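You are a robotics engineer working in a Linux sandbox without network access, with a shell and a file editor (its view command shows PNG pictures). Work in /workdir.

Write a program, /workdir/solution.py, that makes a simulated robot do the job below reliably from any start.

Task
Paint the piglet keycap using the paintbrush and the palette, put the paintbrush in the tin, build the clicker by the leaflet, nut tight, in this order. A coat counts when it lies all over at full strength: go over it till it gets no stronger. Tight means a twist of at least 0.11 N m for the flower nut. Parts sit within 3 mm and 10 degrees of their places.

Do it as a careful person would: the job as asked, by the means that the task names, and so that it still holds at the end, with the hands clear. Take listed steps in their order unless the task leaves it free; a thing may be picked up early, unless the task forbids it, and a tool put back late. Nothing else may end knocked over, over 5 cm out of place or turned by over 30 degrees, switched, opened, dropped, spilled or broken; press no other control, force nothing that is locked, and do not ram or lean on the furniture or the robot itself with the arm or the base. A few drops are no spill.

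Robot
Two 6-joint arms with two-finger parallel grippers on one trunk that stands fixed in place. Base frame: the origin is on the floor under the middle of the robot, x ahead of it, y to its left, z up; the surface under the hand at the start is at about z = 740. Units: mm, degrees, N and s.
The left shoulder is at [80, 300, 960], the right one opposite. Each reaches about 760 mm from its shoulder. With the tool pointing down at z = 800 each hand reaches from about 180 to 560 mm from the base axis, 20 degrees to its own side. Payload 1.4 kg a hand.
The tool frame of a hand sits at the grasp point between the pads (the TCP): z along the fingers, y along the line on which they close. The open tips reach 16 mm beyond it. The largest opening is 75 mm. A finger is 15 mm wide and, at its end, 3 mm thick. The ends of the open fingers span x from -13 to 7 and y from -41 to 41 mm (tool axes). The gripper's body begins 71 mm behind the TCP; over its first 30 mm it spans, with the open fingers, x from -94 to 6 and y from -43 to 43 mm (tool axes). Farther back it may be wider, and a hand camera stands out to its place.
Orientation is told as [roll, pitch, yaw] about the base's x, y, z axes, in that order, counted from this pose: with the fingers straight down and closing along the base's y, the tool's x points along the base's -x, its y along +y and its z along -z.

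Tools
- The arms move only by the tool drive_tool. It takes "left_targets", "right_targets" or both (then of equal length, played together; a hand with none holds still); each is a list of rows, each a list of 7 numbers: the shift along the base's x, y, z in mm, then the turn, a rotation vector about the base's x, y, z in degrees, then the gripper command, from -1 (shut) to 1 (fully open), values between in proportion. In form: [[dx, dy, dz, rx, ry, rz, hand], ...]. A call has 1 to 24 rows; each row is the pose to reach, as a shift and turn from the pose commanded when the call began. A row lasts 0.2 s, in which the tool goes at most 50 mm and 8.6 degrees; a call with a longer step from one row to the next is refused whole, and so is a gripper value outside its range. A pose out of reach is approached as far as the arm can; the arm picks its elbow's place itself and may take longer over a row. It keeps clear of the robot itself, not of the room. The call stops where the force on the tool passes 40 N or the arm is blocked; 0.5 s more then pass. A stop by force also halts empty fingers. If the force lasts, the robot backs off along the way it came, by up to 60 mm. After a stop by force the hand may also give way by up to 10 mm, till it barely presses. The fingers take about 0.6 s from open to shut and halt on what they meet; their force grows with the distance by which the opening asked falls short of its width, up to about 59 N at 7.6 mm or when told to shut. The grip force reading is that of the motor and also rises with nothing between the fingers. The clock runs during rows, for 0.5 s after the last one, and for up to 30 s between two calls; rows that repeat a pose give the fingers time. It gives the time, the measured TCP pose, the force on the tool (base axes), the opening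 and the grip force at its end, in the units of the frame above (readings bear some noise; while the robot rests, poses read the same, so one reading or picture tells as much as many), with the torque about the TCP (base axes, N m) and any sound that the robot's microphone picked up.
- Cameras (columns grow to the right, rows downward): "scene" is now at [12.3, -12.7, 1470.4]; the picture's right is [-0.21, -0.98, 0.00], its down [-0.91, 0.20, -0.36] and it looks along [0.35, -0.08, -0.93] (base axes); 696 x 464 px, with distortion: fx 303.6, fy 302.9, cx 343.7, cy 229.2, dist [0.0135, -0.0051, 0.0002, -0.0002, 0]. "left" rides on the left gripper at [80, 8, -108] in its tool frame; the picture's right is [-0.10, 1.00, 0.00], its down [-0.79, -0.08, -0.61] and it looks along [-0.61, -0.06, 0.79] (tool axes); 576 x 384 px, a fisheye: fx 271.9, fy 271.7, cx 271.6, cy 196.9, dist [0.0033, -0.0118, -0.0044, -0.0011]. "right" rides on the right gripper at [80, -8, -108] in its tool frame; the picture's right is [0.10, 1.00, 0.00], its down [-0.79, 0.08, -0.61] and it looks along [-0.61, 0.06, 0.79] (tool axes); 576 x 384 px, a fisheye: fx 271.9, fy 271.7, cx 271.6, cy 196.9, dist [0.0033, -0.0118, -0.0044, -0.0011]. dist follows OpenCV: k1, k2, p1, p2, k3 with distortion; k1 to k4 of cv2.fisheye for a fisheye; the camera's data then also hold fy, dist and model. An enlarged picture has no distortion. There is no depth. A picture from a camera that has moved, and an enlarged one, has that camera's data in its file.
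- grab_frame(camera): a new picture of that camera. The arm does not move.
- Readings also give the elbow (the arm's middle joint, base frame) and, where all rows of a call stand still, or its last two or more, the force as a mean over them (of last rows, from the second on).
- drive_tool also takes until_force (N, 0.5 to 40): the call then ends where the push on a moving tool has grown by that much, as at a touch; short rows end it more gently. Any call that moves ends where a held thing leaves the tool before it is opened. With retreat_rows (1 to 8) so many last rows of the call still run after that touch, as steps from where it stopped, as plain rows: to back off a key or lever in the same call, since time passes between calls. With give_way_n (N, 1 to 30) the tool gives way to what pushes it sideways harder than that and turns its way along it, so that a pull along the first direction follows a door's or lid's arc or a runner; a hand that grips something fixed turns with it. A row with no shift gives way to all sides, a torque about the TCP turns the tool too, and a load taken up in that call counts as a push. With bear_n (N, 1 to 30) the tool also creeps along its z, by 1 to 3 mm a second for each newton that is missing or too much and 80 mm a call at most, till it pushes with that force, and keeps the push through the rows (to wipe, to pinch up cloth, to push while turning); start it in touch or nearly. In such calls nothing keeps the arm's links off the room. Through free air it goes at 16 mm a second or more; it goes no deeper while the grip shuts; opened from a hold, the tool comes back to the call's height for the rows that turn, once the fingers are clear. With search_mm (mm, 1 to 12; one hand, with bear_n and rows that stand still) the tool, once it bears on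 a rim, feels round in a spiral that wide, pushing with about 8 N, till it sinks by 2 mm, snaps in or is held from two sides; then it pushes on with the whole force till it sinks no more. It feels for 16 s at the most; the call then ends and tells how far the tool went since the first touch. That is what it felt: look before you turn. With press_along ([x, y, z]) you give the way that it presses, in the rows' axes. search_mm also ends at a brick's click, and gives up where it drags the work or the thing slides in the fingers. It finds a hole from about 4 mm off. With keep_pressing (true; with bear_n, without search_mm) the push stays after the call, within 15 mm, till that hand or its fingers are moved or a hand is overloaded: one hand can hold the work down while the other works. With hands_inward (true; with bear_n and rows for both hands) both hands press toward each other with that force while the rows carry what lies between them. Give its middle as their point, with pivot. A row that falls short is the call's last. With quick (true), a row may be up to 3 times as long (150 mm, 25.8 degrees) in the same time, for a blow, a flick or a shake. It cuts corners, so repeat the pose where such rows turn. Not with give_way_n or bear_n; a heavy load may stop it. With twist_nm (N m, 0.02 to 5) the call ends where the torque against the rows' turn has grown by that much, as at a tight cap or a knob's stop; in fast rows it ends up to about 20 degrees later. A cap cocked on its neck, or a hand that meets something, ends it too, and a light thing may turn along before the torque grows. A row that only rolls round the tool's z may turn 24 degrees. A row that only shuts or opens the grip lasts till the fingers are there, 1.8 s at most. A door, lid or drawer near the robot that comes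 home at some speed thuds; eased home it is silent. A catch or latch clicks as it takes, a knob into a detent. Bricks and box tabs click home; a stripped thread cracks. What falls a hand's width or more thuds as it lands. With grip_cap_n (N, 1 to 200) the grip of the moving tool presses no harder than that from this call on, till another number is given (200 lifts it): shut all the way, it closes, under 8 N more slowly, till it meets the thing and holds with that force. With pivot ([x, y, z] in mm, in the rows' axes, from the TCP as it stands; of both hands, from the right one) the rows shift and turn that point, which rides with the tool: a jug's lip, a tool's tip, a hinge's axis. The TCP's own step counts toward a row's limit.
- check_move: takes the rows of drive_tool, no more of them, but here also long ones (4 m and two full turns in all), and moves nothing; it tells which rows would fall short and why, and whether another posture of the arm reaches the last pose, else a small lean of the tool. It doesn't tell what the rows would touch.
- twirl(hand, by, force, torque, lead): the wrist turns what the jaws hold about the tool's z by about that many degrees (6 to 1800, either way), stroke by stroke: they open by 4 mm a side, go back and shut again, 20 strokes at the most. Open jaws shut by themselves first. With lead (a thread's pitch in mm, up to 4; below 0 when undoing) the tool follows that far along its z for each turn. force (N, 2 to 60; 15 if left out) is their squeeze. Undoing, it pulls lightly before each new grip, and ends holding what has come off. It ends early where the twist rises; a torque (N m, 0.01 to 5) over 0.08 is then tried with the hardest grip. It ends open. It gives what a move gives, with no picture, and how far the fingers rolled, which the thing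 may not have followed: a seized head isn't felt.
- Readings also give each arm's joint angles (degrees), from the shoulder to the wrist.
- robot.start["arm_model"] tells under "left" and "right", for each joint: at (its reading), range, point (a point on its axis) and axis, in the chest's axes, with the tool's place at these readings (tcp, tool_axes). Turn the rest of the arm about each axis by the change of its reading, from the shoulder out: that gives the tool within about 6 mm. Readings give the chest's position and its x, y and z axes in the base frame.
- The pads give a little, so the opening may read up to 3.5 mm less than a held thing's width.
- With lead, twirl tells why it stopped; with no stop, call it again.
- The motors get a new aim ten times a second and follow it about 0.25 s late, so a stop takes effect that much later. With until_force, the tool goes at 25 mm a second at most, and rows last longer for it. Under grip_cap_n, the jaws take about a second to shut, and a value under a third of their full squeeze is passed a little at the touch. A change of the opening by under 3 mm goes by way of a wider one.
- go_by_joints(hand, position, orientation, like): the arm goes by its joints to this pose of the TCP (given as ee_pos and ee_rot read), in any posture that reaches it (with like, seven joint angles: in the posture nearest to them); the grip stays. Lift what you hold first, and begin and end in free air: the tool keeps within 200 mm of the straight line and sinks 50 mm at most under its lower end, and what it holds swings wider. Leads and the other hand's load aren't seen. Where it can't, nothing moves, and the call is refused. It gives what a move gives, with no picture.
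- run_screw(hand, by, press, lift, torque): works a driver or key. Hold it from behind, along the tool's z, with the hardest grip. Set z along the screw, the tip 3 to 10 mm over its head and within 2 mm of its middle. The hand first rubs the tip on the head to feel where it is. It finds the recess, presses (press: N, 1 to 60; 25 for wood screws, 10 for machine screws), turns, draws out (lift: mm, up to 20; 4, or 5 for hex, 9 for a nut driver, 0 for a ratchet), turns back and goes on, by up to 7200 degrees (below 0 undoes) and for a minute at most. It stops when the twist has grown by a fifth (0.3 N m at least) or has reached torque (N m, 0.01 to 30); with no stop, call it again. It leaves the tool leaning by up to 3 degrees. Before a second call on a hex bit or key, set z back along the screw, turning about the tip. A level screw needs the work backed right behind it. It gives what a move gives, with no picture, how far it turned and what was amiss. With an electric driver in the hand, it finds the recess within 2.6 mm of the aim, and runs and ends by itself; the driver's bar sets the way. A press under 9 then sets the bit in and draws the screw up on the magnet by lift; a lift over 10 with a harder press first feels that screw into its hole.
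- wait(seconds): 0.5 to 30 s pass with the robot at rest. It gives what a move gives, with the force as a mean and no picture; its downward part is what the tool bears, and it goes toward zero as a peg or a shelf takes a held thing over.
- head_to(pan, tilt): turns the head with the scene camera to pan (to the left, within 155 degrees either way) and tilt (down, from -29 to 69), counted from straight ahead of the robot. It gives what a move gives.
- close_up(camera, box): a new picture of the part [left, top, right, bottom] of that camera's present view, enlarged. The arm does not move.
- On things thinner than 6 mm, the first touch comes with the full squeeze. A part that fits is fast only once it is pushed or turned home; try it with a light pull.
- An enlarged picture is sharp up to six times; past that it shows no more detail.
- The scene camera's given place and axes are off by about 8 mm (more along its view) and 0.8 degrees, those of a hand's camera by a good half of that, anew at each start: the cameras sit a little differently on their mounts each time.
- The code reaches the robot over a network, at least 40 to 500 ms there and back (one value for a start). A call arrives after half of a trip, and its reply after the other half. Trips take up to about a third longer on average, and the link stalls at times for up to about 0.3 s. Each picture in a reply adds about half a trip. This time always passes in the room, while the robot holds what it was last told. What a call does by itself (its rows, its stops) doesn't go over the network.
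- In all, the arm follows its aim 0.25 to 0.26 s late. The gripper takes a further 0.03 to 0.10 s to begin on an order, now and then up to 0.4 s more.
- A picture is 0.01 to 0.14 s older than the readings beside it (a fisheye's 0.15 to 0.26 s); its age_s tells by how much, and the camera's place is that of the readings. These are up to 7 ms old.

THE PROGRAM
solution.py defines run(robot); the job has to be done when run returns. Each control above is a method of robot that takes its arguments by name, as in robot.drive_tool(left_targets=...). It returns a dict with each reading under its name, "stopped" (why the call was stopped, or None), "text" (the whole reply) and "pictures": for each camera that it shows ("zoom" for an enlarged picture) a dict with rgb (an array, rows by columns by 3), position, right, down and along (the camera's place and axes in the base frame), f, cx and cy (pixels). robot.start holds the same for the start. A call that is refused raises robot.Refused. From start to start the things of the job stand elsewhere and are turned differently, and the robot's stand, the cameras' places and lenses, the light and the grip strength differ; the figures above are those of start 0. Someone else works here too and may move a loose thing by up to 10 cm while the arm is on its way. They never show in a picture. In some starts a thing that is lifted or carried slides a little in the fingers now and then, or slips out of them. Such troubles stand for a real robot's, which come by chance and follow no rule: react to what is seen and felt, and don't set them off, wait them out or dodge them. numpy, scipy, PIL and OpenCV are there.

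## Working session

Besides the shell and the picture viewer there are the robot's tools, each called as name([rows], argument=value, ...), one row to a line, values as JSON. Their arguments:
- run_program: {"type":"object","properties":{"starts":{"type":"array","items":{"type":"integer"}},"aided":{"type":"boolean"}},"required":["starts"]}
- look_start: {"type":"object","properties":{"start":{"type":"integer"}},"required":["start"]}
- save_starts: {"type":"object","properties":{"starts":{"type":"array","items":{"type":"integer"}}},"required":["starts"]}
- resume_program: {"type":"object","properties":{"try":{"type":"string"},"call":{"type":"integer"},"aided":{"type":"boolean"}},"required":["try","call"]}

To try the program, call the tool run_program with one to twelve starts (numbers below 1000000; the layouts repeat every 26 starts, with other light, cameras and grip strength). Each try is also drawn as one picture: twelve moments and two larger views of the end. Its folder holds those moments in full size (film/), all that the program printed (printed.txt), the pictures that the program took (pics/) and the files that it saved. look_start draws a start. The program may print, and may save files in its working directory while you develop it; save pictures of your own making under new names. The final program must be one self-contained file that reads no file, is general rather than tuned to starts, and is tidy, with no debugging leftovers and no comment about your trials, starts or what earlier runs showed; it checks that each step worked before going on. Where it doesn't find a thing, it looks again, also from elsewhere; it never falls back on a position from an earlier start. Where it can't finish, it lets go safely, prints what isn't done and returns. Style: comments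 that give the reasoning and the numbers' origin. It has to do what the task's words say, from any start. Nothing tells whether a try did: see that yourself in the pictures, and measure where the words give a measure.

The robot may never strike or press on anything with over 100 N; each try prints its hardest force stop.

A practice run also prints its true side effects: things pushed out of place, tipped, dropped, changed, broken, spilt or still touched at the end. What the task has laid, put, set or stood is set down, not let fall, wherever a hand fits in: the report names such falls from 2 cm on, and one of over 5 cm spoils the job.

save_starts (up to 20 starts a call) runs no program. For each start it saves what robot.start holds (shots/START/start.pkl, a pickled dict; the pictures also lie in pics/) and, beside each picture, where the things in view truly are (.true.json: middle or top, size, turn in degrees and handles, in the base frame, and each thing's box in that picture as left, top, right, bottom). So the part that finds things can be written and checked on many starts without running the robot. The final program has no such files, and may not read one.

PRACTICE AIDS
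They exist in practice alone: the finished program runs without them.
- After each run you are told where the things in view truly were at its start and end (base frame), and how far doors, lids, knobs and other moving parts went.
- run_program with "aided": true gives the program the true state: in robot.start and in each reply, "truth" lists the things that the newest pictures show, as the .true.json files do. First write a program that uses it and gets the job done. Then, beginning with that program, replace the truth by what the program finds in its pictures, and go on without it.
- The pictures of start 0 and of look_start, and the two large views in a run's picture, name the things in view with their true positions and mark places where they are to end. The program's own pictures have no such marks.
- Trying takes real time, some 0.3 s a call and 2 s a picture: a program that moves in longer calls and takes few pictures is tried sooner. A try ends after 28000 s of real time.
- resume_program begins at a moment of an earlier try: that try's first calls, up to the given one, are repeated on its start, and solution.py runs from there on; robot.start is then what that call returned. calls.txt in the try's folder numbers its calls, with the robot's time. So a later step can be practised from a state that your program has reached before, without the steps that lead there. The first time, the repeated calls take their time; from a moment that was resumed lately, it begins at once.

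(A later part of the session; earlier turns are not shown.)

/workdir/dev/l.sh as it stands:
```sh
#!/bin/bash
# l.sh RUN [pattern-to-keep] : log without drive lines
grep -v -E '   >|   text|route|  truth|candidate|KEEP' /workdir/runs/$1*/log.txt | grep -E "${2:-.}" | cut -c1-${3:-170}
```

```bash
cd /workdir; grep KEEP runs/041*/log.txt | tr '\n' ' '; echo; dev/l.sh 041 'STEP|TROUBLE|relay|hover|pressed|part left (hen|cow|panda)|stroke|not there|see left base' 130 | head -64; grep 'truth nut' runs/041*/log.txt | awk '{printf "%s ",$8}'; grep -E 'candidate' runs/041*/log.txt | head -8 | cut -c1-120
```

```text
[114 1187] KEEP 5 call 114 [140 1229] KEEP 4 call 140 [162 1264] KEEP 3 call 162 [183 1297] KEEP 2 call 183 
[0 908] STEP tighten the nut 
[13 935] see left base share 0.61 seen 0.28 chi 3 [-1.01  2.65  0.9   0.41  0.11 -0.27] [0.27 0.34 0.7  0.62 0.42 0.17] #3
[19 947] stroke 0 5.70 False 159.05 
[25 961] stroke 1 5.69 False 159.25 
[31 975] stroke 2 5.36 False 159.15 
[37 989] stroke 3 4.64 False 159.05 
[43 1003] stroke 4 4.27 False 159.05 
[49 1018] stroke 5 4.07 False 158.85 
[55 1032] stroke 6 3.55 False 159.15 
[61 1046] stroke 7 3.10 False 158.75 
[67 1059] stroke 8 2.42 False 158.65 
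[73 1073] stroke 9 2.10 False 158.95 
[79 1087] stroke 10 2.05 False 158.75 
[88 1115] stroke 11 1.40 False 158.95 
[97 1143] stroke 12 0.75 False 159.05 
[105 1172] stroke 13 0.95 True 135.05 
[111 1182] stroke 14 0.25 True 1.15 
[114 1187] STEP click the hen on 
[128 1212] see left base share 0.72 seen 0.38 chi 8 [-3.07 -1.17 -0.19  0.98  0.16  0.22] [0.37 0.33 0.43 0.66 0.35 0.14] #22
[131 1213] see left base share 0.72 seen 0.37 chi 3 [-0.52  0.29 -0.02  0.71 -0.14 -0.04] [0.31 0.31 0.38 0.59 0.29 0.13] #24
[134 1220] hover hen [-0.2  -0.09 44.65  0.05  0.08  0.07] 
[137 1226] pressed hen True 30.59 
[140 1229] part left hen 0.60 171 [ 0.41  0.93  0.32 -0.22  0.31  0.15] #26
[140 1229] STEP click the cow on 
[152 1252] see left base share 0.52 seen 0.35 chi 10 [-1.96 -2.01 -1.26  0.74 -0.03  0.16] [0.25 0.26 0.53 0.48 0.38 0.16] #30
[155 1253] see left base share 0.65 seen 0.33 chi 4 [-0.24  0.31 -0.18  0.81 -0.1   0.04] [0.22 0.22 0.42 0.42 0.29 0.15] #32
[156 1256] hover cow [-0.24 -0.27 45.57 -0.1  -0.34 -0.14] 
[159 1261] pressed cow True 30.28 
[162 1264] part left cow 0.54 109 [ 0.18 -0.2   0.13  0.37 -0.18 -0.02] #34
[162 1264] STEP click the panda on 
[173 1284] see left base share 0.62 seen 0.28 chi 1 [-0.51 -1.16 -0.02  0.11 -0.01 -0.  ] [0.37 0.2  0.36 0.4  0.37 0.15] #38
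[176 1286] see left base share 0.64 seen 0.33 chi 2 [-0.14 -0.12 -0.17 -0.05 -0.28  0.03] [0.31 0.2  0.32 0.37 0.2  0.13] #40
[177 1288] hover panda [-0.24 -0.41 45.16 -0.17 -0.18 -0.19] 
[180 1294] pressed panda True 31.10 
[183 1297] part left panda 0.66 154 [ 0.05 -0.4   0.11  0.6  -0.56 -0.23] #42
[183 1297] STEP click the piglet on 
[186 1305] not there left piglet 0.21 41 [2.21 2.05 1.05 0.3  0.33 0.53] #43
[199 1326] not there left base 0.43 152 [1.47 2.37 1.49 0.39 0.23 0.47] #48
[201 1326] TROUBLE click the piglet on the base is not where it was 
[201 1326] STEP click the piglet on 
[232 1368] TROUBLE click the piglet on the base is nowhere to be seen 
[232 1368] STEP click the piglet on 
[262 1405] TROUBLE click the piglet on the base is nowhere to be seen 
[262 1405] STEP click the piglet on 
[268 1416] not there left base 0.44 150 [1.4  2.3  1.5  0.39 0.23 0.44] #70
[270 1416] TROUBLE click the piglet on the base is not where it was 
[270 1416] STEP click the piglet on 
[301 1457] TROUBLE click the piglet on the base is nowhere to be seen 
[301 1457] STEP click the piglet on 
[331 1494] TROUBLE click the piglet on the base is nowhere to be seen 
-71.00 131.00 -27.00 174.00 15.00 -144.00 60.00 -99.00 98.00 -61.00 141.00 -17.00 -175.00 25.00 -104.00 [188 1305] candidate left piglet piglet [325.87 299.96] 0.87 168 0.71 #44
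[201 1326] candidate left base base [337.17  44.7 ] 0.44 155 [np.float64(0.44)] #49
[205 1333] candidate scene base base [335.  43.] 0.49 305 [np.float64(0.49)] #50
[206 1333] candidate scene base base [ 293. -551.] 0.12 70 [np.float64(0.12)] #51
[207 1333] candidate scene base base [296. 475.] 0.07 44 [np.float64(0.07)] #52
[208 1333] candidate scene base base [ 380. -353.] 0.07 43 [np.float64(0.07)] #53
[209 1333] candidate scene base base [344. 553.] 0.10 62 [np.float64(0.1)] #54
[210 1333] candidate scene base base [236. 550.] 0.01 5 [np.float64(0.01)] #55
```

```bash
cd /workdir; wc -l src/*; ls dev | head -100; ls runs | tail -5
```

```text
   149 src/p1_geometry.py
   304 src/p2_shapes.py
   251 src/p3_vision.py
   270 src/p4_senses.py
   231 src/p5_motion.py
   395 src/p6_handling.py
   227 src/p7_painting.py
   257 src/p8_building.py
    73 src/p9_job.py
  2157 total
build.py
caps.pkl
d.py
dry.py
e1.py
e2.py
e3.py
e4.py
e5.py
e6.py
ed.py
edit1.py
edit2.py
edit3.py
fake.py
fit0.py
l.sh
leaflets.json
lib.py
maps.py
plan.py
raw.py
sheet.py
shim.py
t1.py
t2.py
t3.py
t4.py
t5.py
t6.py
t7.py
tab.py
u1.py
u10.py
u11.py
u12.py
u2.py
u3.py
u4.py
u5.py
u6.py
u7.py
u8.py
u9.py
v.py
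w0.py
w1.py
w2.py
w3.py
w4.py
x1.py
x10.py
x10b.py
x11.py
x11b.py
x12.py
x12b.py
x13.py
x13b.py
x14.py
x14b.py
x15.py
x15b.py
x16.py
x16b.py
x17.py
x17b.py
x18.py
x18b.py
x19.py
x19b.py
x2.py
x20.py
x20b.py
x21.py
x21b.py
x22.py
x23.py
x3.py
x3b.py
x4.py
x4b.py
x5.py
x5b.py
x6.py
x6b.py
x7.py
x7b.py
x8.py
x8b.py
x9.py
x9b.py
xlib.py
037_start25
038_start25
039_start25
040_start25
041_start25
```

```bash
cd /workdir; cat src/p1* src/p2*
```

```text
"""Paint the piglet keycap, lay the brush in the tin and build the clicker.

HEADER
"""
import functools
import itertools
from typing import NamedTuple

import cv2
import numpy as np
from scipy.ndimage import gaussian_filter1d
from scipy.optimize import least_squares
from scipy.spatial import Delaunay

TABLE_Z = 740.0
SIDE = {"left": 1.0, "right": -1.0}


class Trouble(Exception):
    """Something went wrong in a step, which may be tried again; the text says what."""


# ---------------------------------------------------------------------------------------------
# Poses (4 x 4 matrices; mm and degrees)
# ---------------------------------------------------------------------------------------------

def turn(vector):
    """The 4 x 4 turn about a rotation vector."""
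    pose = np.eye(4)
    pose[:3, :3] = cv2.Rodrigues(np.radians(np.asarray(vector, float)))[0]
    return pose


def rx(angle):
    return turn((angle, 0, 0))


def ry(angle):
    return turn((0, angle, 0))


def rz(angle):
    return turn((0, 0, angle))


def at(x, y, z):
    pose = np.eye(4)
    pose[:3, 3] = x, y, z
    return pose


def up(height):
    return at(0, 0, height)


def on_table(x, y, yaw):
    return at(x, y, TABLE_Z) @ rz(yaw)


def inv(pose):
    return np.linalg.inv(pose)


def apply(pose, points):
    return np.asarray(points, float) @ pose[:3, :3].T + pose[:3, 3]


def to_pose(six):
    """A shift and a rotation vector as a pose."""
    return at(*six[:3]) @ turn(six[3:])


def to_six(pose):
    return np.r_[pose[:3, 3], np.degrees(cv2.Rodrigues(pose[:3, :3].copy())[0][:, 0])]


def gap(start, end):
    """Where `end` lies in the frame of `start`."""
    return to_six(inv(start) @ end)


def shift_between(start, end):
    """The shift and turn in the base's axes, as drive_tool takes them."""
    return np.r_[end[:3, 3] - start[:3, 3], to_six(end @ inv(start))[3:]]


def yaw_of(pose):
    return np.degrees(np.arctan2(pose[1, 0], pose[0, 0]))


def tilt_of(pose):
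    return np.degrees(np.arccos(np.clip(pose[2, 2], -1, 1)))


def norm(vectors):
    return np.linalg.norm(vectors, axis=-1)


def unit(vectors):
    return vectors / (norm(vectors)[..., None] + 1e-12)


# ---------------------------------------------------------------------------------------------
# Arm kinematics. The lengths are those of robot.start["arm_model"]. The joints are counted as
# swing, shoulder, elbow, wrist pitch, wrist tilt and roll, alike for both arms.
# ---------------------------------------------------------------------------------------------

DOWN = np.diag([-1.0, 1.0, -1.0, 1.0])      # the tool with its fingers straight down
SHOULDER_OUT, UPPER_ARM, FOREARM, ELBOW_BEND, WRIST_DROP = 20.0, 264.0, 252.24, 13.76, 74.3
WRIST_TO_TCP = at(44.0, 0.0, 166.0)


def arm_root(side):
    return at(60.0, 300.0 * SIDE[side], 960.0)


def arm_frames(side, q):
    """The frames of the elbow, the wrist's pitch joint and the tool."""
    elbow = arm_root(side) @ rz(q[0]) @ at(SHOULDER_OUT, 0, 0) @ ry(q[1]) @ up(UPPER_ARM)
    wrist = elbow @ ry(q[2] - ELBOW_BEND) @ up(FOREARM) @ ry(q[3] + ELBOW_BEND - 180)
    return elbow, wrist, wrist @ up(-WRIST_DROP) @ rx(q[4]) @ rz(q[5]) @ DOWN @ WRIST_TO_TCP


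def forward(side, q):
    return arm_frames(side, q)[2]


def inverse(side, tool):
    """The joint angles with the elbow up; out of reach, the arm is stretched."""
    wrist = inv(arm_root(side)) @ tool @ inv(WRIST_TO_TCP) @ DOWN
    swing = np.degrees(np.arctan2(wrist[1, 3], wrist[0, 3]))
    m = rz(-swing) @ wrist
    pitch = np.arctan2(m[0, 2], m[2, 2])
    out = m[0, 3] - SHOULDER_OUT + WRIST_DROP * np.sin(pitch)
    high = m[2, 3] + WRIST_DROP * np.cos(pitch)
    cosine = (out ** 2 + high ** 2 - UPPER_ARM ** 2 - FOREARM ** 2) / (2 * UPPER_ARM * FOREARM)
    cosine = min(1.0, max(-1.0, cosine))
    bend = np.arccos(cosine)
    shoulder = np.degrees(np.arctan2(out, high)
                          - np.arctan2(FOREARM * np.sin(bend), UPPER_ARM + FOREARM * cosine))
    elbow = np.degrees(bend) + ELBOW_BEND
    return np.array([swing, shoulder, elbow, np.degrees(pitch) + 180 - shoulder - elbow,
                     np.degrees(np.arcsin(-m[1, 2])), np.degrees(np.arctan2(m[1, 0], m[1, 1]))])


def joint_room(q):
    """Degrees left to the nearest joint limit; an elbow under 30 is too nearly straight."""
    return min(q[2] - 30, 175 - q[2], 88 - abs(q[3]), 88 - abs(q[4]), 118 - abs(q[5]))


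# ---------------------------------------------------------------------------------------------
# The things as the cameras see them. Each has its frame at the middle of its underside, x along
# its length. All sizes are measured on the parts in enlarged pictures.
# ---------------------------------------------------------------------------------------------

SECTION_POINTS = 12


class Shape:
    """A thing's outline as short edge pieces.

    A piece has a direction and a cross-section; the point of the section that stands out
    farthest as seen from the camera lies on the outline. `contrast` is the mix of red, green and
    blue that is higher inside the outline than outside. Solids hide the pieces of lower layers.
    """

    def __init__(self):
        self.sections = np.zeros((0, SECTION_POINTS, 3))
        self.directions = np.zeros((0, 3))
        self.contrasts = np.zeros((0, 3))
        self.layers = np.zeros(0)
        self.solids = []

    def add_pieces(self, sections, directions, contrast, layer):
        if contrast is None:
            return
        count = len(sections)
        pick = np.linspace(0, sections.shape[1] - 1, SECTION_POINTS).round().astype(int)
        self.sections = np.concatenate([self.sections, sections[:, pick]])
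        self.directions = np.vstack([self.directions, np.broadcast_to(directions, (count, 3))])
        self.contrasts = np.vstack([self.contrasts, np.tile(contrast, (count, 1))])
        self.layers = np.r_[self.layers, np.full(count, layer)]

    def add_slab(self, outline, low, high, contrast, layer=0, top=0.0, foot=0.0, walls=False):
        """An outline drawn up from low to high, with its top and foot edges rounded."""
        along = unit(np.roll(outline, -1, 0) - np.roll(outline, 1, 0))
        inward = np.cross((0, 0, 1), along)
        arc = np.linspace(0, np.pi / 2, SECTION_POINTS // 2)
        inset = np.r_[foot * (1 - np.cos(arc)), top * (1 - np.cos(arc))]
        height = np.r_[low + foot * (1 - np.sin(arc)), high - top * (1 - np.sin(arc))]
        sections = outline[:, None] + inward[:, None] * inset[:, None]
        sections[..., 2] = height
        self.add_pieces(sections, along, contrast, layer)
        self.solids.append((sections[:, [0, 5, 6, 9, 11]].reshape(-1, 3), layer))
        if walls:
            # Tall, narrow parts show mostly their upright edges.
            heading = np.radians(np.arange(15, 360, 30))
            outermost = outline[(outline[:, :2] @ [np.cos(heading), np.sin(heading)]).argmax(0)]
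            rings = np.array([outermost + (0, 0, z) for z in np.arange(low + 1, high - top, 1.5)])
            for way in (1, -1):
                self.add_pieces(rings, (0, 0, way), contrast, layer)
        return self

    def add_rim(self, outline, height, contrast, layer=0):
        """A flat outline that hides nothing: a hole's mouth or a patch of colour."""
        along = unit(np.roll(outline, -1, 0) - np.roll(outline, 1, 0))
        self.add_pieces(outline[:, None] + (0, 0, height), along, contrast, layer)
        return self

    def add_dome(self, middle, a, b, angle, height, contrast):
        around = np.linspace(0, 2 * np.pi, int(8 + 3 * (a + b)), endpoint=False)[:, None]
        rise = np.linspace(0, 1.3, SECTION_POINTS)
        sections = np.stack(np.broadcast_arrays(a * np.cos(around) * np.cos(rise),
                                                b * np.sin(around) * np.cos(rise),
                                                height * np.sin(rise)), -1)
        along = unit(np.c_[-a * np.sin(around), b * np.cos(around), 0 * around])
        self.add_pieces(apply(at(*middle) @ rz(angle), sections), apply(rz(angle), along),
                        contrast, 0)

    def add_line(self, start, end, contrast, spacing=1.5):
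        """A straight edge, with the thing on its left as the camera sees it."""
        start, end = np.array(start, float), np.array(end, float)
        points = np.linspace(start, end, max(4, int(norm(end - start) / spacing)))[1:-1]
        self.add_pieces(points[:, None], unit(end - start), contrast, 0)

    def add_rod(self, xs, radii, contrast):
        """A round rod along x."""
        x = np.arange(xs[0] + 1, xs[-1] - 0.9, 2.0)
        radius = np.interp(x, xs, radii)[:, None]
        arc = np.radians(np.linspace(-55, 55, SECTION_POINTS))
        for way in (1, -1):
            sections = np.stack(np.broadcast_arrays(x[:, None], -way * radius * np.cos(arc),
                                                    radius * np.sin(arc)), -1)
            self.add_pieces(sections, (way, 0, 0), contrast, 0)

    def add_shape(self, other, pose, layer=0, edges=True):
        if edges:
            self.sections = np.concatenate([self.sections, apply(pose, other.sections)])
            self.directions = np.vstack([self.directions, other.directions @ pose[:3, :3].T])
            self.contrasts = np.vstack([self.contrasts, other.contrasts])
            self.layers = np.r_[self.layers, other.layers + layer]
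        self.solids += [(apply(pose, points), own + layer) for points, own in other.solids]
        return self

    def points(self):
        return self.sections.reshape(-1, 3)


def rounded(length, width, radius, spacing, x=0.0):
    """Evenly spaced points round a rectangle with rounded corners, anticlockwise."""
    angle = np.radians(np.concatenate([np.linspace(a, a + 90, 16) for a in (0, 90, 180, 270)]))
    corner = np.repeat([(1, 1), (-1, 1), (-1, -1), (1, -1)], 16, 0)
    path = (corner * (length / 2 - radius, width / 2 - radius)
            + radius * np.c_[np.cos(angle), np.sin(angle)])
    path = np.vstack([path, path[0]])
    run = np.r_[0, np.cumsum(norm(np.diff(path, axis=0)))]
    where = np.linspace(0, run[-1], 4 * int(run[-1] / spacing / 4 + 1), endpoint=False)
    return np.c_[x + np.interp(where, run, path[:, 0]), np.interp(where, run, path[:, 1]),
                 0 * where]


# Contrasts against the blue table; each is about nil for the table's own colour, so that a
# shadow's edge does not count.
PALE, GREEN, YELLOW, RED = (1, 0, -0.6), (0, 1, -0.85), (0.5, 0.5, -0.7), (1, -0.5, -0.2)
DARK, RED_ON_PALE, HANDLE = (-0.33, -0.33, -0.33), (0, -0.5, -0.5), (1, -0.7, -0.3)

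SWITCH_X = (-78.0, -40.0, -2.0, 36.0)
STUD_X = 85.0
BASE_TOP, HOUSING_TOP, STEM_TOP, STUD_TOP = 18.0, 28.0, 40.0, 37.8
COVER_HEIGHT, CAP_HEIGHT, NUT_HEIGHT = 8.0, 13.5, 14.0
BRUSH_RADIUS, BRUSH_TIP = 4.4, 97.0         # the tip from the middle
FERRULE = np.array([(53.0, 0, 8.7), (83.0, 0, 7.4)])        # the top of its two ends
COAT = 0.9                                  # how thick the paint lies
POOL_X = -30.0                              # the pink pool in the palette

# The leaflet's order from the far end to the nut, every face with its top to the base's +y.
CAPS = ("hen", "cow", "panda", "piglet")
COVER_TOP, CAP_SEAT = BASE_TOP + COVER_HEIGHT, 34.0
SEATS = {"cover": up(BASE_TOP), "nut": at(STUD_X, 0, COVER_TOP),
         **{animal: at(x, 0, CAP_SEAT) for x, animal in zip(SWITCH_X, CAPS)}}

# The raised marks of each face: x (mirrored where not nil), y, half axes, angle, height and how
# much they darken the green channel.
FACES = {
    "hen": [(4.0, 8.4, 2.5, 3.7, -23, 1.55, 1), (0, 9.2, 2.24, 4.1, 0, 1.8, 1),
            (1.2, -8.0, 1.24, 2.2, 0, 0.75, 1), (5.5, -1.0, 1.44, 1.66, 0, 0.8, 1),
            (0, -3.4, 2.94, 2.34, 0, 1.4, 0.35)],
    "cow": [(10.1, 6.9, 4.4, 3.05, 42, 1.7, 1), (4.6, 0.5, 1.15, 1.32, 0, 0.8, 1)],
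    "panda": [(8.5, 1.0, 4.3, 3.2, -35, 1.25, 1), (0, -2.5, 1.93, 1.35, 0, 0.8, 1),
              (3.0, 8.0, 1.14, 1.14, 0, 0.8, 1), (0, 8.5, 1.15, 1.53, 0, 0.8, 1)],
    "piglet": [(6.0, 1.0, 1.12, 1.3, 0, 0.75, 1), (0, -4.0, 4.3, 3.15, 0, 1.2, 0.45),
               (0, 9.0, 2.9, 1.6, 0, 1.0, 0.45)],
}


def face_marks(animal):
    for x, y, a, b, angle, height, ink in FACES[animal]:
        for mirror in (1, -1) if x else (1,):
            yield mirror * x, y, a, b, mirror * angle, height, ink


def cap_shape(animal=None, painted=()):
    """painted: the walls that bear a coat, each by the turn that takes the -x wall to it."""
    shape = Shape().add_slab(rounded(29, 29, 4.5, 1.0), 0, CAP_HEIGHT, PALE, top=2.8)
    for yaw in painted:     # a coat stands out beyond the wall's rounded edges
        sections = apply(rz(-yaw), shape.sections)
        coated = sections[:, 0, 0] < -13.4
        sections[coated, :, 0] = -14.5 - COAT
        sections[coated, :, 2] = np.linspace(-0.7, 12.3, SECTION_POINTS)
        shape.sections = apply(rz(yaw), sections)
        shape.directions[coated] = apply(rz(yaw), (0, -1, 0))
    for x, y, a, b, angle, height, _ in face_marks(animal) if animal else ():
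        shape.add_dome((x, y, CAP_HEIGHT), a, b, angle, height, RED_ON_PALE)
    return shape


def base_shape(parts=()):
    """The base with the parts that have been built on to it."""
    shape = Shape().add_slab(rounded(215, 48, 10, 3), 2, BASE_TOP, GREEN, top=2, foot=1.5)
    covered = "cover" in parts
    for x, animal in zip(SWITCH_X, CAPS):
        if animal not in parts:
            shape.add_slab(rounded(15.6, 15.6, 1, 2, x), COVER_TOP if covered else BASE_TOP,
                           HOUSING_TOP, (0, -1, 0), 2, top=1, walls=not covered)
            shape.add_slab(rounded(6.5, 6.5, 0.5, 1.2, x), HOUSING_TOP, STEM_TOP, (1, -1, 0), 3,
                           top=0.5, walls=True)
    if "nut" not in parts:
        shape.add_slab(rounded(6, 6, 3, 1.2, STUD_X), COVER_TOP + 0.5, STUD_TOP,
                       (0, -0.6, 0.4) if covered else (1, -1, 0.3), 2, top=1.5, walls=True)
    # The nut may be turned any way and at any height, so it only hides.
    for name in parts:
        part = cap_shape() if name in CAPS else nut_shape() if name == "nut" else cover_shape()
        shape.add_shape(part, SEATS[name], 1 if name == "cover" else 4, edges=name != "nut")
    return shape


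def cover_shape(holes=False):
    shape = Shape().add_slab(rounded(211, 44, 9, 3), 0, COVER_HEIGHT, YELLOW, top=0.8)
    if holes:
        for x in SWITCH_X:
            shape.add_rim(rounded(17.3, 17.3, 0.1, 2, x), COVER_HEIGHT, (-0.6, -0.6, 0.4))
        shape.add_rim(rounded(7.6, 7.6, 3.8, 1.2, STUD_X), COVER_HEIGHT, (-0.6, -0.6, 0.4))
    return shape


def nut_shape():
    """Five lobes, one of them along +x, on a narrow collar that is hidden from above."""
    around = np.linspace(0, 2 * np.pi, 80, endpoint=False)
    reach = 12.88 + 0.92 * np.cos(5 * around)
    outline = np.c_[reach * np.cos(around), reach * np.sin(around), 0 * around]
    shape = Shape().add_slab(outline, 3.6, NUT_HEIGHT, RED, top=0.4, foot=0.4)
    return shape.add_rim(rounded(6.86, 6.86, 3.43, 1), NUT_HEIGHT, (-1, -0.3, -0.3))


def brush_shape():
    """The red handle and the ferrule, the tip toward +x."""
    shape = Shape()
    shape.add_rod((-100, -75, -50, -25, 0, 25, 53), (2.5, 3.2, 3.7, 4.0, 4.3, 4.4, 4.3), HANDLE)
    shape.add_rod((53, 83), (4.3, 3.0), PALE)
    shape.add_line((53, -3, 3), (53, 3, 3), HANDLE, 0.6)
    shape.add_line((-100, 2, 0), (-100, -2, 0), HANDLE, 0.6)
    return Shape().add_shape(shape, up(BRUSH_RADIUS))


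def palette_shape():
    """The flat top with the mouths of its wells; the walls are too dim to tell from the table."""
    shape = Shape().add_rim(rounded(126, 72, 6, 3), 10, (0.5, 0.3, 0))
    shape.add_rim(rounded(52, 60, 0.1, 3, POOL_X), 10, (0, -0.7, -0.3))
    for x, y in itertools.product((18, 46), (-16.5, 16.5)):
        shape.add_rim(rounded(22, 27, 0.1, 4, x) + (0, y, 0), 10, DARK)
    return shape


def leaflet_shape():
    """The sheet, from the middle of its foot; it leans away along +x."""
    shape, top = Shape(), (LEAFLET_LEAN * 265, 0, 265)
    shape.add_line((0, 210, 0), (0, -210, 0), PALE, 6)
    shape.add_line((0, -210, 0), np.multiply(top, 0.3) + (0, -210, 0), PALE, 6)
    shape.add_line(np.multiply(top, 0.3) + (0, 210, 0), (0, 210, 0), PALE, 6)
    return shape


LEAFLET_LEAN = 0.5      # mm back for each mm up


class Kind:
    """What is known of a thing beforehand.

    size is its box. It is searched for by its patches (length, width, middle along x, colours),
    turned by each of yaws; they look the same if the thing lies in one of the ways `others`.
    The thing itself looks the same after a turn by `period`. Its underside lies at one of the
    heights `lifts` over the table.
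    """

    def __init__(self, shape, size, patches, yaws, others=(rz(0),), period=360, lifts=(0.0,)):
        self.shape, self.size, self.patches, self.yaws = shape, np.array(size, float), patches, yaws
        self.others, self.period, self.lifts = others, period, lifts

    def corners(self):
        return np.array(list(itertools.product((-0.5, 0.5), (-0.5, 0.5), (0, 1)))) * self.size


def cap_kind(animal, painted=()):
    return Kind(cap_shape(animal, painted), (29, 29, CAP_HEIGHT + 1.5),
                [(29, 29, 0, ["white", "pink", "rose"])], range(0, 90, 15))


EITHER_WAY = (rz(0), rz(180))
REDS = ["pink", "rose", "red"]
KINDS = {
    "base": Kind(base_shape(), (215, 48, STEM_TOP), [(215, 48, 0, ["green"])], range(0, 180, 4),
                 EITHER_WAY),
    "cover": Kind(cover_shape(True), (211, 44, COVER_HEIGHT), [(211, 44, 0, ["yellow", "wood"])],
                  range(0, 180, 4), EITHER_WAY),
    "leaflet": Kind(leaflet_shape(), (60, 420, 0), [(30, 420, 15, ["white"])], range(-20, 21, 2)),
    "tin": Kind(Shape().add_rim(rounded(250, 70, 8.4, 4), 18, PALE), (250, 70, 18),
                [(250, 70, 0, ["white"])], range(0, 180, 4), period=180),
    "palette": Kind(palette_shape(), (126, 72, 10),
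                    [(126, 72, 0, ["white", "pink"]), (40, 46, POOL_X, REDS)], range(0, 360, 8)),
    # The brush lies on its rest, in the tin or on the table.
    "brush": Kind(brush_shape(), (200, 9, 9), [(153, 6, -23.5, REDS)], range(0, 180, 3),
                  [at(x, 0, 0) @ way for x in (-8, 0, 8) for way in (rz(0), rz(180) @ at(47, 0, 0))],
                  lifts=(17.6, 0.0)),
    "nut": Kind(nut_shape(), (27.6, 27.6, NUT_HEIGHT), [(23, 23, 0, REDS)], (0,),
                [rz(angle) for angle in (0, 18, 36, 54)], period=72),
    **{animal: cap_kind(animal) for animal in CAPS},
}
BLANK_CAP = cap_shape()

# Cross-sections of a finger from its tip back: z, the rear edge's x and the thickness. The edge
# on the camera's side runs straight.
FINGER = [(15.6, -5.0, 3.0), (-11.0, -27.0, 7.7), (-40.4, -72.0, 20.0), (-66.0, -90.0, 26.0)]
FINGER_FRONT = 6.3


def finger_solids(width):
    """Both fingers as convex pieces in the tool's frame."""
    return [np.array([(x, way * (width / 2 + y), z) for z, rear, thick in sections
                      for x in (FINGER_FRONT, rear) for y in (0, thick)])
            for way in (1, -1) for sections in zip(FINGER, FINGER[1:])]


def fingers_shape(width):
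    """The edges that outline the open fingers in the hand's own camera."""
    shape = Shape()
    for way in (1, -1):
        inner = [(rear, way * width / 2, z) for z, rear, _ in FINGER[1::-1]]
        outer = [(FINGER_FRONT, way * (width / 2 + thick), z) for z, _, thick in FINGER[:3]]
        path = (inner + [(FINGER_FRONT, way * width / 2, FINGER[0][0])] + outer)[::-way]
        for start, end in zip(path, path[1:]):
            shape.add_line(start, end, DARK, norm(np.subtract(start, end)) / 12)
    return shape
```

```bash
cd /workdir; cat src/p3*
```

```text
# ---------------------------------------------------------------------------------------------
# Pictures: search by colour, then fit the outline to a fraction of a pixel
# ---------------------------------------------------------------------------------------------

TABLE_RGB = np.array([85.0, 122.0, 160.0], np.float32)

# Hues as (ln red/green, ln blue/green), counted from the table's, in the scene camera. The hand
# cameras show all hues a third stronger.
HUES = {"table": (0, 0), "white": (0.21, -0.17), "pink": (0.55, -0.03), "rose": (0.9, -0.01),
        "red": (1.4, -0.08), "green": (-0.07, -0.27), "yellow": (0.4, -1.0), "wood": (0.5, -0.52)}
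HAND_SATURATION = 1.33


class View:
    """One picture, balanced so that the table has the same colour in every light.

    `usual` is the table's colour in that camera's first picture, for pictures without table.
    """

    def __init__(self, data, saturation=1.0, usual=None):
        self.f, self.fy = data["f"], data.get("fy", data["f"])
        self.middle = np.array([data["cx"], data["cy"]]) - 0.5      # pixel centres are at .5
        self.model, self.dist = data.get("model"), data.get("dist")
        left, _, right = np.linalg.svd(np.array([data["right"], data["down"], data["along"]]).T)
        self.given = at(*data["position"])
        self.given[:3, :3] = left @ right
        rgb = np.asarray(data["rgb"], np.float32)
        few = rgb[::4, ::4].reshape(-1, 3)
        # The table is the bluest large area in any picture of the work.
        blueness = np.log((few[:, 2] + 15) / (few[:, 0] + 15)) - (few[:, 1] > 1.05 * few[:, 2])
        table = few[np.abs(blueness - np.percentile(blueness, 95, method="nearest")) < 0.08]
        self.table = np.maximum(np.median(table, axis=0), 20)
        if usual is not None:
            change = np.log(self.table / usual)
            if np.ptp(change) > 0.2 or abs(change.mean()) > 0.45:
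                self.table = usual
        self.rgb = rgb * (TABLE_RGB / self.table)
        self.saturation = saturation
        self.size = np.array(rgb.shape[1::-1])

    def project(self, points):
        """Pixels of points given in the camera's frame."""
        flat, k = points[..., :2], self.dist
        if self.model == "fisheye":
            off = norm(flat) + 1e-9
            angle = np.arctan2(off, points[..., 2])
            held = np.minimum(angle, 1.5) ** 2
            flat = flat * (angle * np.polyval([*k[::-1], 1], held) / off)[..., None]
        else:
            flat = flat / np.maximum(points[..., 2:], 1.0)
            if self.model:
                held = np.minimum(norm(flat) ** 2, 2.5)[..., None]
                flat = flat * (1 + held * (k[0] + held * k[1]))
        return flat * (self.f, self.fy) + self.middle

    def shows(self, pixels, margin=3):
        return ((pixels > margin) & (pixels < self.size - 1 - margin)).all(-1)

    def sample(self, pixels):
        return cv2.remap(self.rgb, pixels.astype(np.float32), None, cv2.INTER_LINEAR)

    def plan(self, pose, half, step):
        """The xy plane of `pose` (camera's frame) seen square on: rows along x, columns y."""
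        x, y = np.meshgrid(*(np.arange(-h, h + 1e-6, step) for h in half), indexing="ij")
        points = np.stack([x, y, 0 * x], -1)
        return self.sample(self.project(apply(pose, points))), points

    def colours(self, rgb):
        """Each pixel's nearest hue; what is too dark to tell (the robot, holes) has no name."""
        log = (np.log(rgb + 4) - np.log(TABLE_RGB + 4)) / self.saturation
        red, blue = log[..., 0] - log[..., 1], log[..., 2] - log[..., 1]
        nearest = np.argmin([np.hypot(red - r, blue - b) for r, b in HUES.values()], 0)
        names = np.array(list(HUES))[nearest]
        return np.where(rgb.max(-1) < np.where(names == "white", 75, 45), "", names)


def search(view, camera, kind, middle, half, count, lift=0.0):
    """Places on the table, best first, that have the thing's colours with table all round.

    The table round it tells a thing from its drawing on the leaflet. Hidden pixels count
    neither way.
    """
    step, band = (3.0, 15.0) if kind.size[0] * kind.size[1] > 9000 else (2.0, 10.0)
    height = lift + min(0.7 * kind.size[2], 16)
    rgb, points = view.plan(inv(camera) @ at(*middle, TABLE_Z + height), half, step)
    names = view.colours(rgb)
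    table = (names == "table").astype(np.float32)
    maps = [np.isin(names, colours) - table for *_, colours in kind.patches]
    reach = int((norm(kind.size[:2]) / 2 + band) / step) + 1
    grid = np.stack(np.meshgrid(*[np.arange(-reach, reach + 1) * step] * 2, indexing="ij"), -1)
    best, best_yaw = np.full(names.shape, -1.0), np.zeros(names.shape)
    for yaw in kind.yaws:
        local, score = grid @ rz(yaw)[:2, :2], 0
        for (length, width, x, _), colour_map in zip(kind.patches, maps):
            outside = (np.abs(local - (x, 0)) - (length / 2, width / 2)).max(-1)
            inner, outer = outside < 0, (outside > step) & (outside < band + step)
            if not kind.size[2]:
                outer &= local[..., 0] < x + length / 2     # the leaflet goes on behind its foot
            weights = (0.6 * inner / inner.sum() - 0.4 * outer / outer.sum()) / len(maps)
            score += cv2.filter2D(colour_map, -1, weights.astype(np.float32),
                                  borderType=cv2.BORDER_CONSTANT)
        best_yaw[score > best] = yaw
        best = np.maximum(best, score)
    for _ in range(count):
        peak = np.unravel_index(best.argmax(), best.shape)
        if best[peak] < 0.35:
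            return
        yield up(lift) @ on_table(*(middle + points[peak][:2]), best_yaw[peak])
        best[norm(points - points[peak]) < max(25, 0.4 * kind.size.max())] = -1


class Fit:
    """A thing's pose in the camera's frame, found by laying its outline on the picture's edges.

    `spread` is how far the true pose may lie from the guess (six numbers, the thing's axes).
    `screens` are convex solids in the camera's frame that may hide a part of the thing.
    `share` is the part of the visible outline that was found, `seen` the part that is visible.
    """

    def __init__(self, view, shape, guess, spread, reach=4.0, screens=()):
        self.view, self.shape, self.pose = view, shape, guess
        self.share, self.seen, self.count = 0.0, 0.0, 0
        self.covariance = np.diag(np.square(spread))
        scale = view.f / norm(apply(guess, shape.sections[:, 0])).min()         # pixels a mm
        last = max(2.5, 0.6 * scale)
        reaches = [max(last, reach * scale)]
        while reaches[-1] > last:
            reaches.append(max(last, 0.62 * reaches[-1]))
        prior = np.diag(1 / np.square(spread))
        for round_, pixels in enumerate(reaches + [last]):
            if round_ % 3 == 0 or round_ == len(reaches):
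                hidden = self.hidden_layers(screens, scale)
            points, normals, edges, visible = self.find_edges(pixels, hidden)
            if len(points) < 8:
                return
            for _ in range(3):
                miss, slope = self.misses(points, normals, edges)
                typical = max(0.4, 1.5 * np.median(np.abs(miss)), (pixels - last) / 4)
                # Neighbouring pieces err alike, so all of them count as some 30 measurements.
                weight = min(1, 30 / len(points)) / (typical ** 2 + miss ** 2)
                information = slope.T @ (slope * weight[:, None]) + prior
                pull = slope.T @ (weight * miss) + prior @ gap(guess, self.pose)
                self.pose = self.pose @ to_pose(-np.linalg.solve(information, pull))
        self.count = int((np.abs(miss) < 0.35 * last).sum())
        self.share, self.seen = self.count / visible, visible / len(shape.layers)
        self.covariance = np.linalg.inv(information)
        self.debug = points, edges, miss  #D

    def hidden_layers(self, screens, scale):
        """For each pixel, the highest layer that covers it."""
        layers = np.zeros(self.view.size[::-1], np.uint8)
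        solids = [(apply(self.pose, points), layer) for points, layer in self.shape.solids if layer]
        solids += [(points, 99) for points in screens]
        for points, layer in sorted(solids, key=lambda solid: solid[1]):
            hull = cv2.convexHull(np.clip(self.view.project(points), -9000, 9000).astype(np.int32))
            cv2.fillConvexPoly(layers, hull, layer)
            cv2.polylines(layers, [hull], True, layer, int(4 + scale * (3 if layer == 99 else 1)))
        return layers

    def find_edges(self, reach, hidden):
        """For each visible piece, the strongest step of its contrast across the outline."""
        view, shape = self.view, self.shape
        sight = shape.sections.mean(1) - inv(self.pose)[:3, 3]
        outward = np.cross(sight, shape.directions)
        outermost = np.einsum("nkc,nc->nk", shape.sections, outward).argmax(1)
        points = shape.sections[np.arange(len(sight)), outermost]
        pixels = view.project(apply(self.pose, points))
        along = unit(view.project(apply(self.pose, points + 0.05 * shape.directions)) - pixels)
        column, row = np.clip(pixels, 0, view.size - 1).astype(int).T
        visible = view.shows(pixels) & (hidden[row, column] <= shape.layers)
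        if visible.sum() < 8:
            return (), (), (), 0
        points, pixels, along = points[visible], pixels[visible], along[visible]
        normals = np.c_[-along[:, 1], along[:, 0]]
        step = max(0.5, reach / 24)
        offsets = np.arange(-int(reach / step) - 6, int(reach / step) + 7) * step
        across = pixels[:, None] + offsets[:, None] * normals[:, None]
        rgb = sum(view.sample(across + k * 2 * step * along[:, None]) for k in (-1, 0, 1)) / 3
        profile = np.einsum("nkc,nc->nk", rgb, shape.contrasts[visible])
        drop = -gaussian_filter1d(profile, 2.0, axis=1, order=1, mode="nearest")
        drop[~view.shows(across, 2)] = 0
        peak = (drop * np.exp(-0.5 * (offsets / reach) ** 2))[:, 6:-6].argmax(1) + 6
        before, top, after = (drop[np.arange(len(peak)), peak + k] for k in (-1, 0, 1))
        found = (top > 1.0) & (top >= before) & (top >= after)
        offset = offsets[peak] + step * (before - after) / np.minimum(
            2 * (before - 2 * top + after), -1e-6)
        edges = pixels + offset[:, None] * normals
        return points[found], normals[found], edges[found], visible.sum()

    def misses(self, points, normals, edges):
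        """Pixels by which each piece misses its edge, and how that changes with the pose."""
        def miss_of(moved):
            return ((self.view.project(apply(self.pose, moved)) - edges) * normals).sum(1)

        miss = miss_of(points)
        slope = np.stack([miss_of(points + 0.01 * axis) - miss for axis in np.eye(3)], 1) / 0.01
        return miss, np.c_[slope, np.radians(np.cross(points, slope))]


def read_face(view, pose):
    """The animal on the cap at `pose` (camera's frame), the face's turn and how well it matches."""
    rgb, points = view.plan(pose @ up(CAP_HEIGHT + 0.6), (12, 12), 0.25)
    ink = cv2.GaussianBlur(np.maximum(1 - rgb[..., 1] / (np.median(rgb[..., 1]) + 1), 0), (0, 0), 3)
    matches = []
    for animal, angle in itertools.product(CAPS, (0, 90, 180, 270)):
        drawing = np.zeros(ink.shape, np.float32)
        for x, y, a, b, slant, _, strength in face_marks(animal):
            local = apply(inv(rz(angle) @ at(x, y, 0) @ rz(slant)), points)
            drawing[norm(local[..., :2] / (a, b)) < 1] = strength
        match = np.corrcoef(ink.ravel(), cv2.GaussianBlur(drawing, (0, 0), 3).ravel())[0, 1]
        matches.append((np.nan_to_num(match), animal, angle))
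    match, animal, angle = max(matches)
    return animal, angle, match


def ferrule_ends(view, pose):
    """Where the grey ferrule of the brush near `pose` meets the red handle and the wet tuft.

    Each is a point in the camera's frame, or None if it does not show. The brush's outline
    alone tells too little of its place lengthwise.
    """
    line = pose @ at(*FERRULE[0]) @ ry(2.5)
    rgb, points = view.plan(line, (44, 2), 0.2)
    rise = gaussian_filter1d(np.median(rgb @ HANDLE, 1), 4, order=1, mode="nearest")
    x = points[:, 0, 0]
    handle = (-rise * (np.abs(x) < 22)).argmax()
    tuft = (rise * (np.abs(x - x[handle] - 33) < 7)).argmax()
    ferrule_ends.debug = x[handle], x[tuft], rise[handle], rise[tuft]  #D
    # These edges rise by 6 to 14 a sample; a dry tuft's rises by 1.
    return [apply(line, (x[end], 0, 0)) if abs(rise[end]) > 3 else None for end in (handle, tuft)]


def identify(view, name, kinds, guesses, spread, screens):
    """Fit a place that `search` found in each way that the thing may lie; the name and best fit.

    Caps are told apart by their faces, so the name may be that of another cap.
    """
    reach = 8 if kinds[name].size.max() > 100 else 5
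    if name in CAPS:
        body = max((Fit(view, BLANK_CAP, guesses[0] @ rz(angle), spread, reach, screens)
                    for angle in (0, -20, 20)), key=lambda fit: fit.share)
        animal, angle, match = read_face(view, body.pose)
        fit = Fit(view, kinds[animal].shape, body.pose @ rz(angle), spread, 1.5, screens)
        fit.match = match  #D
        if match < 0.6:
            fit.share = 0.0
        return animal, fit
    fits = [Fit(view, kinds[name].shape, guess, spread, reach, screens) for guess in guesses]
    identify.shares = [round(fit.share, 2) for fit in fits]  #D
    return name, max(fits, key=lambda fit: fit.share)
```

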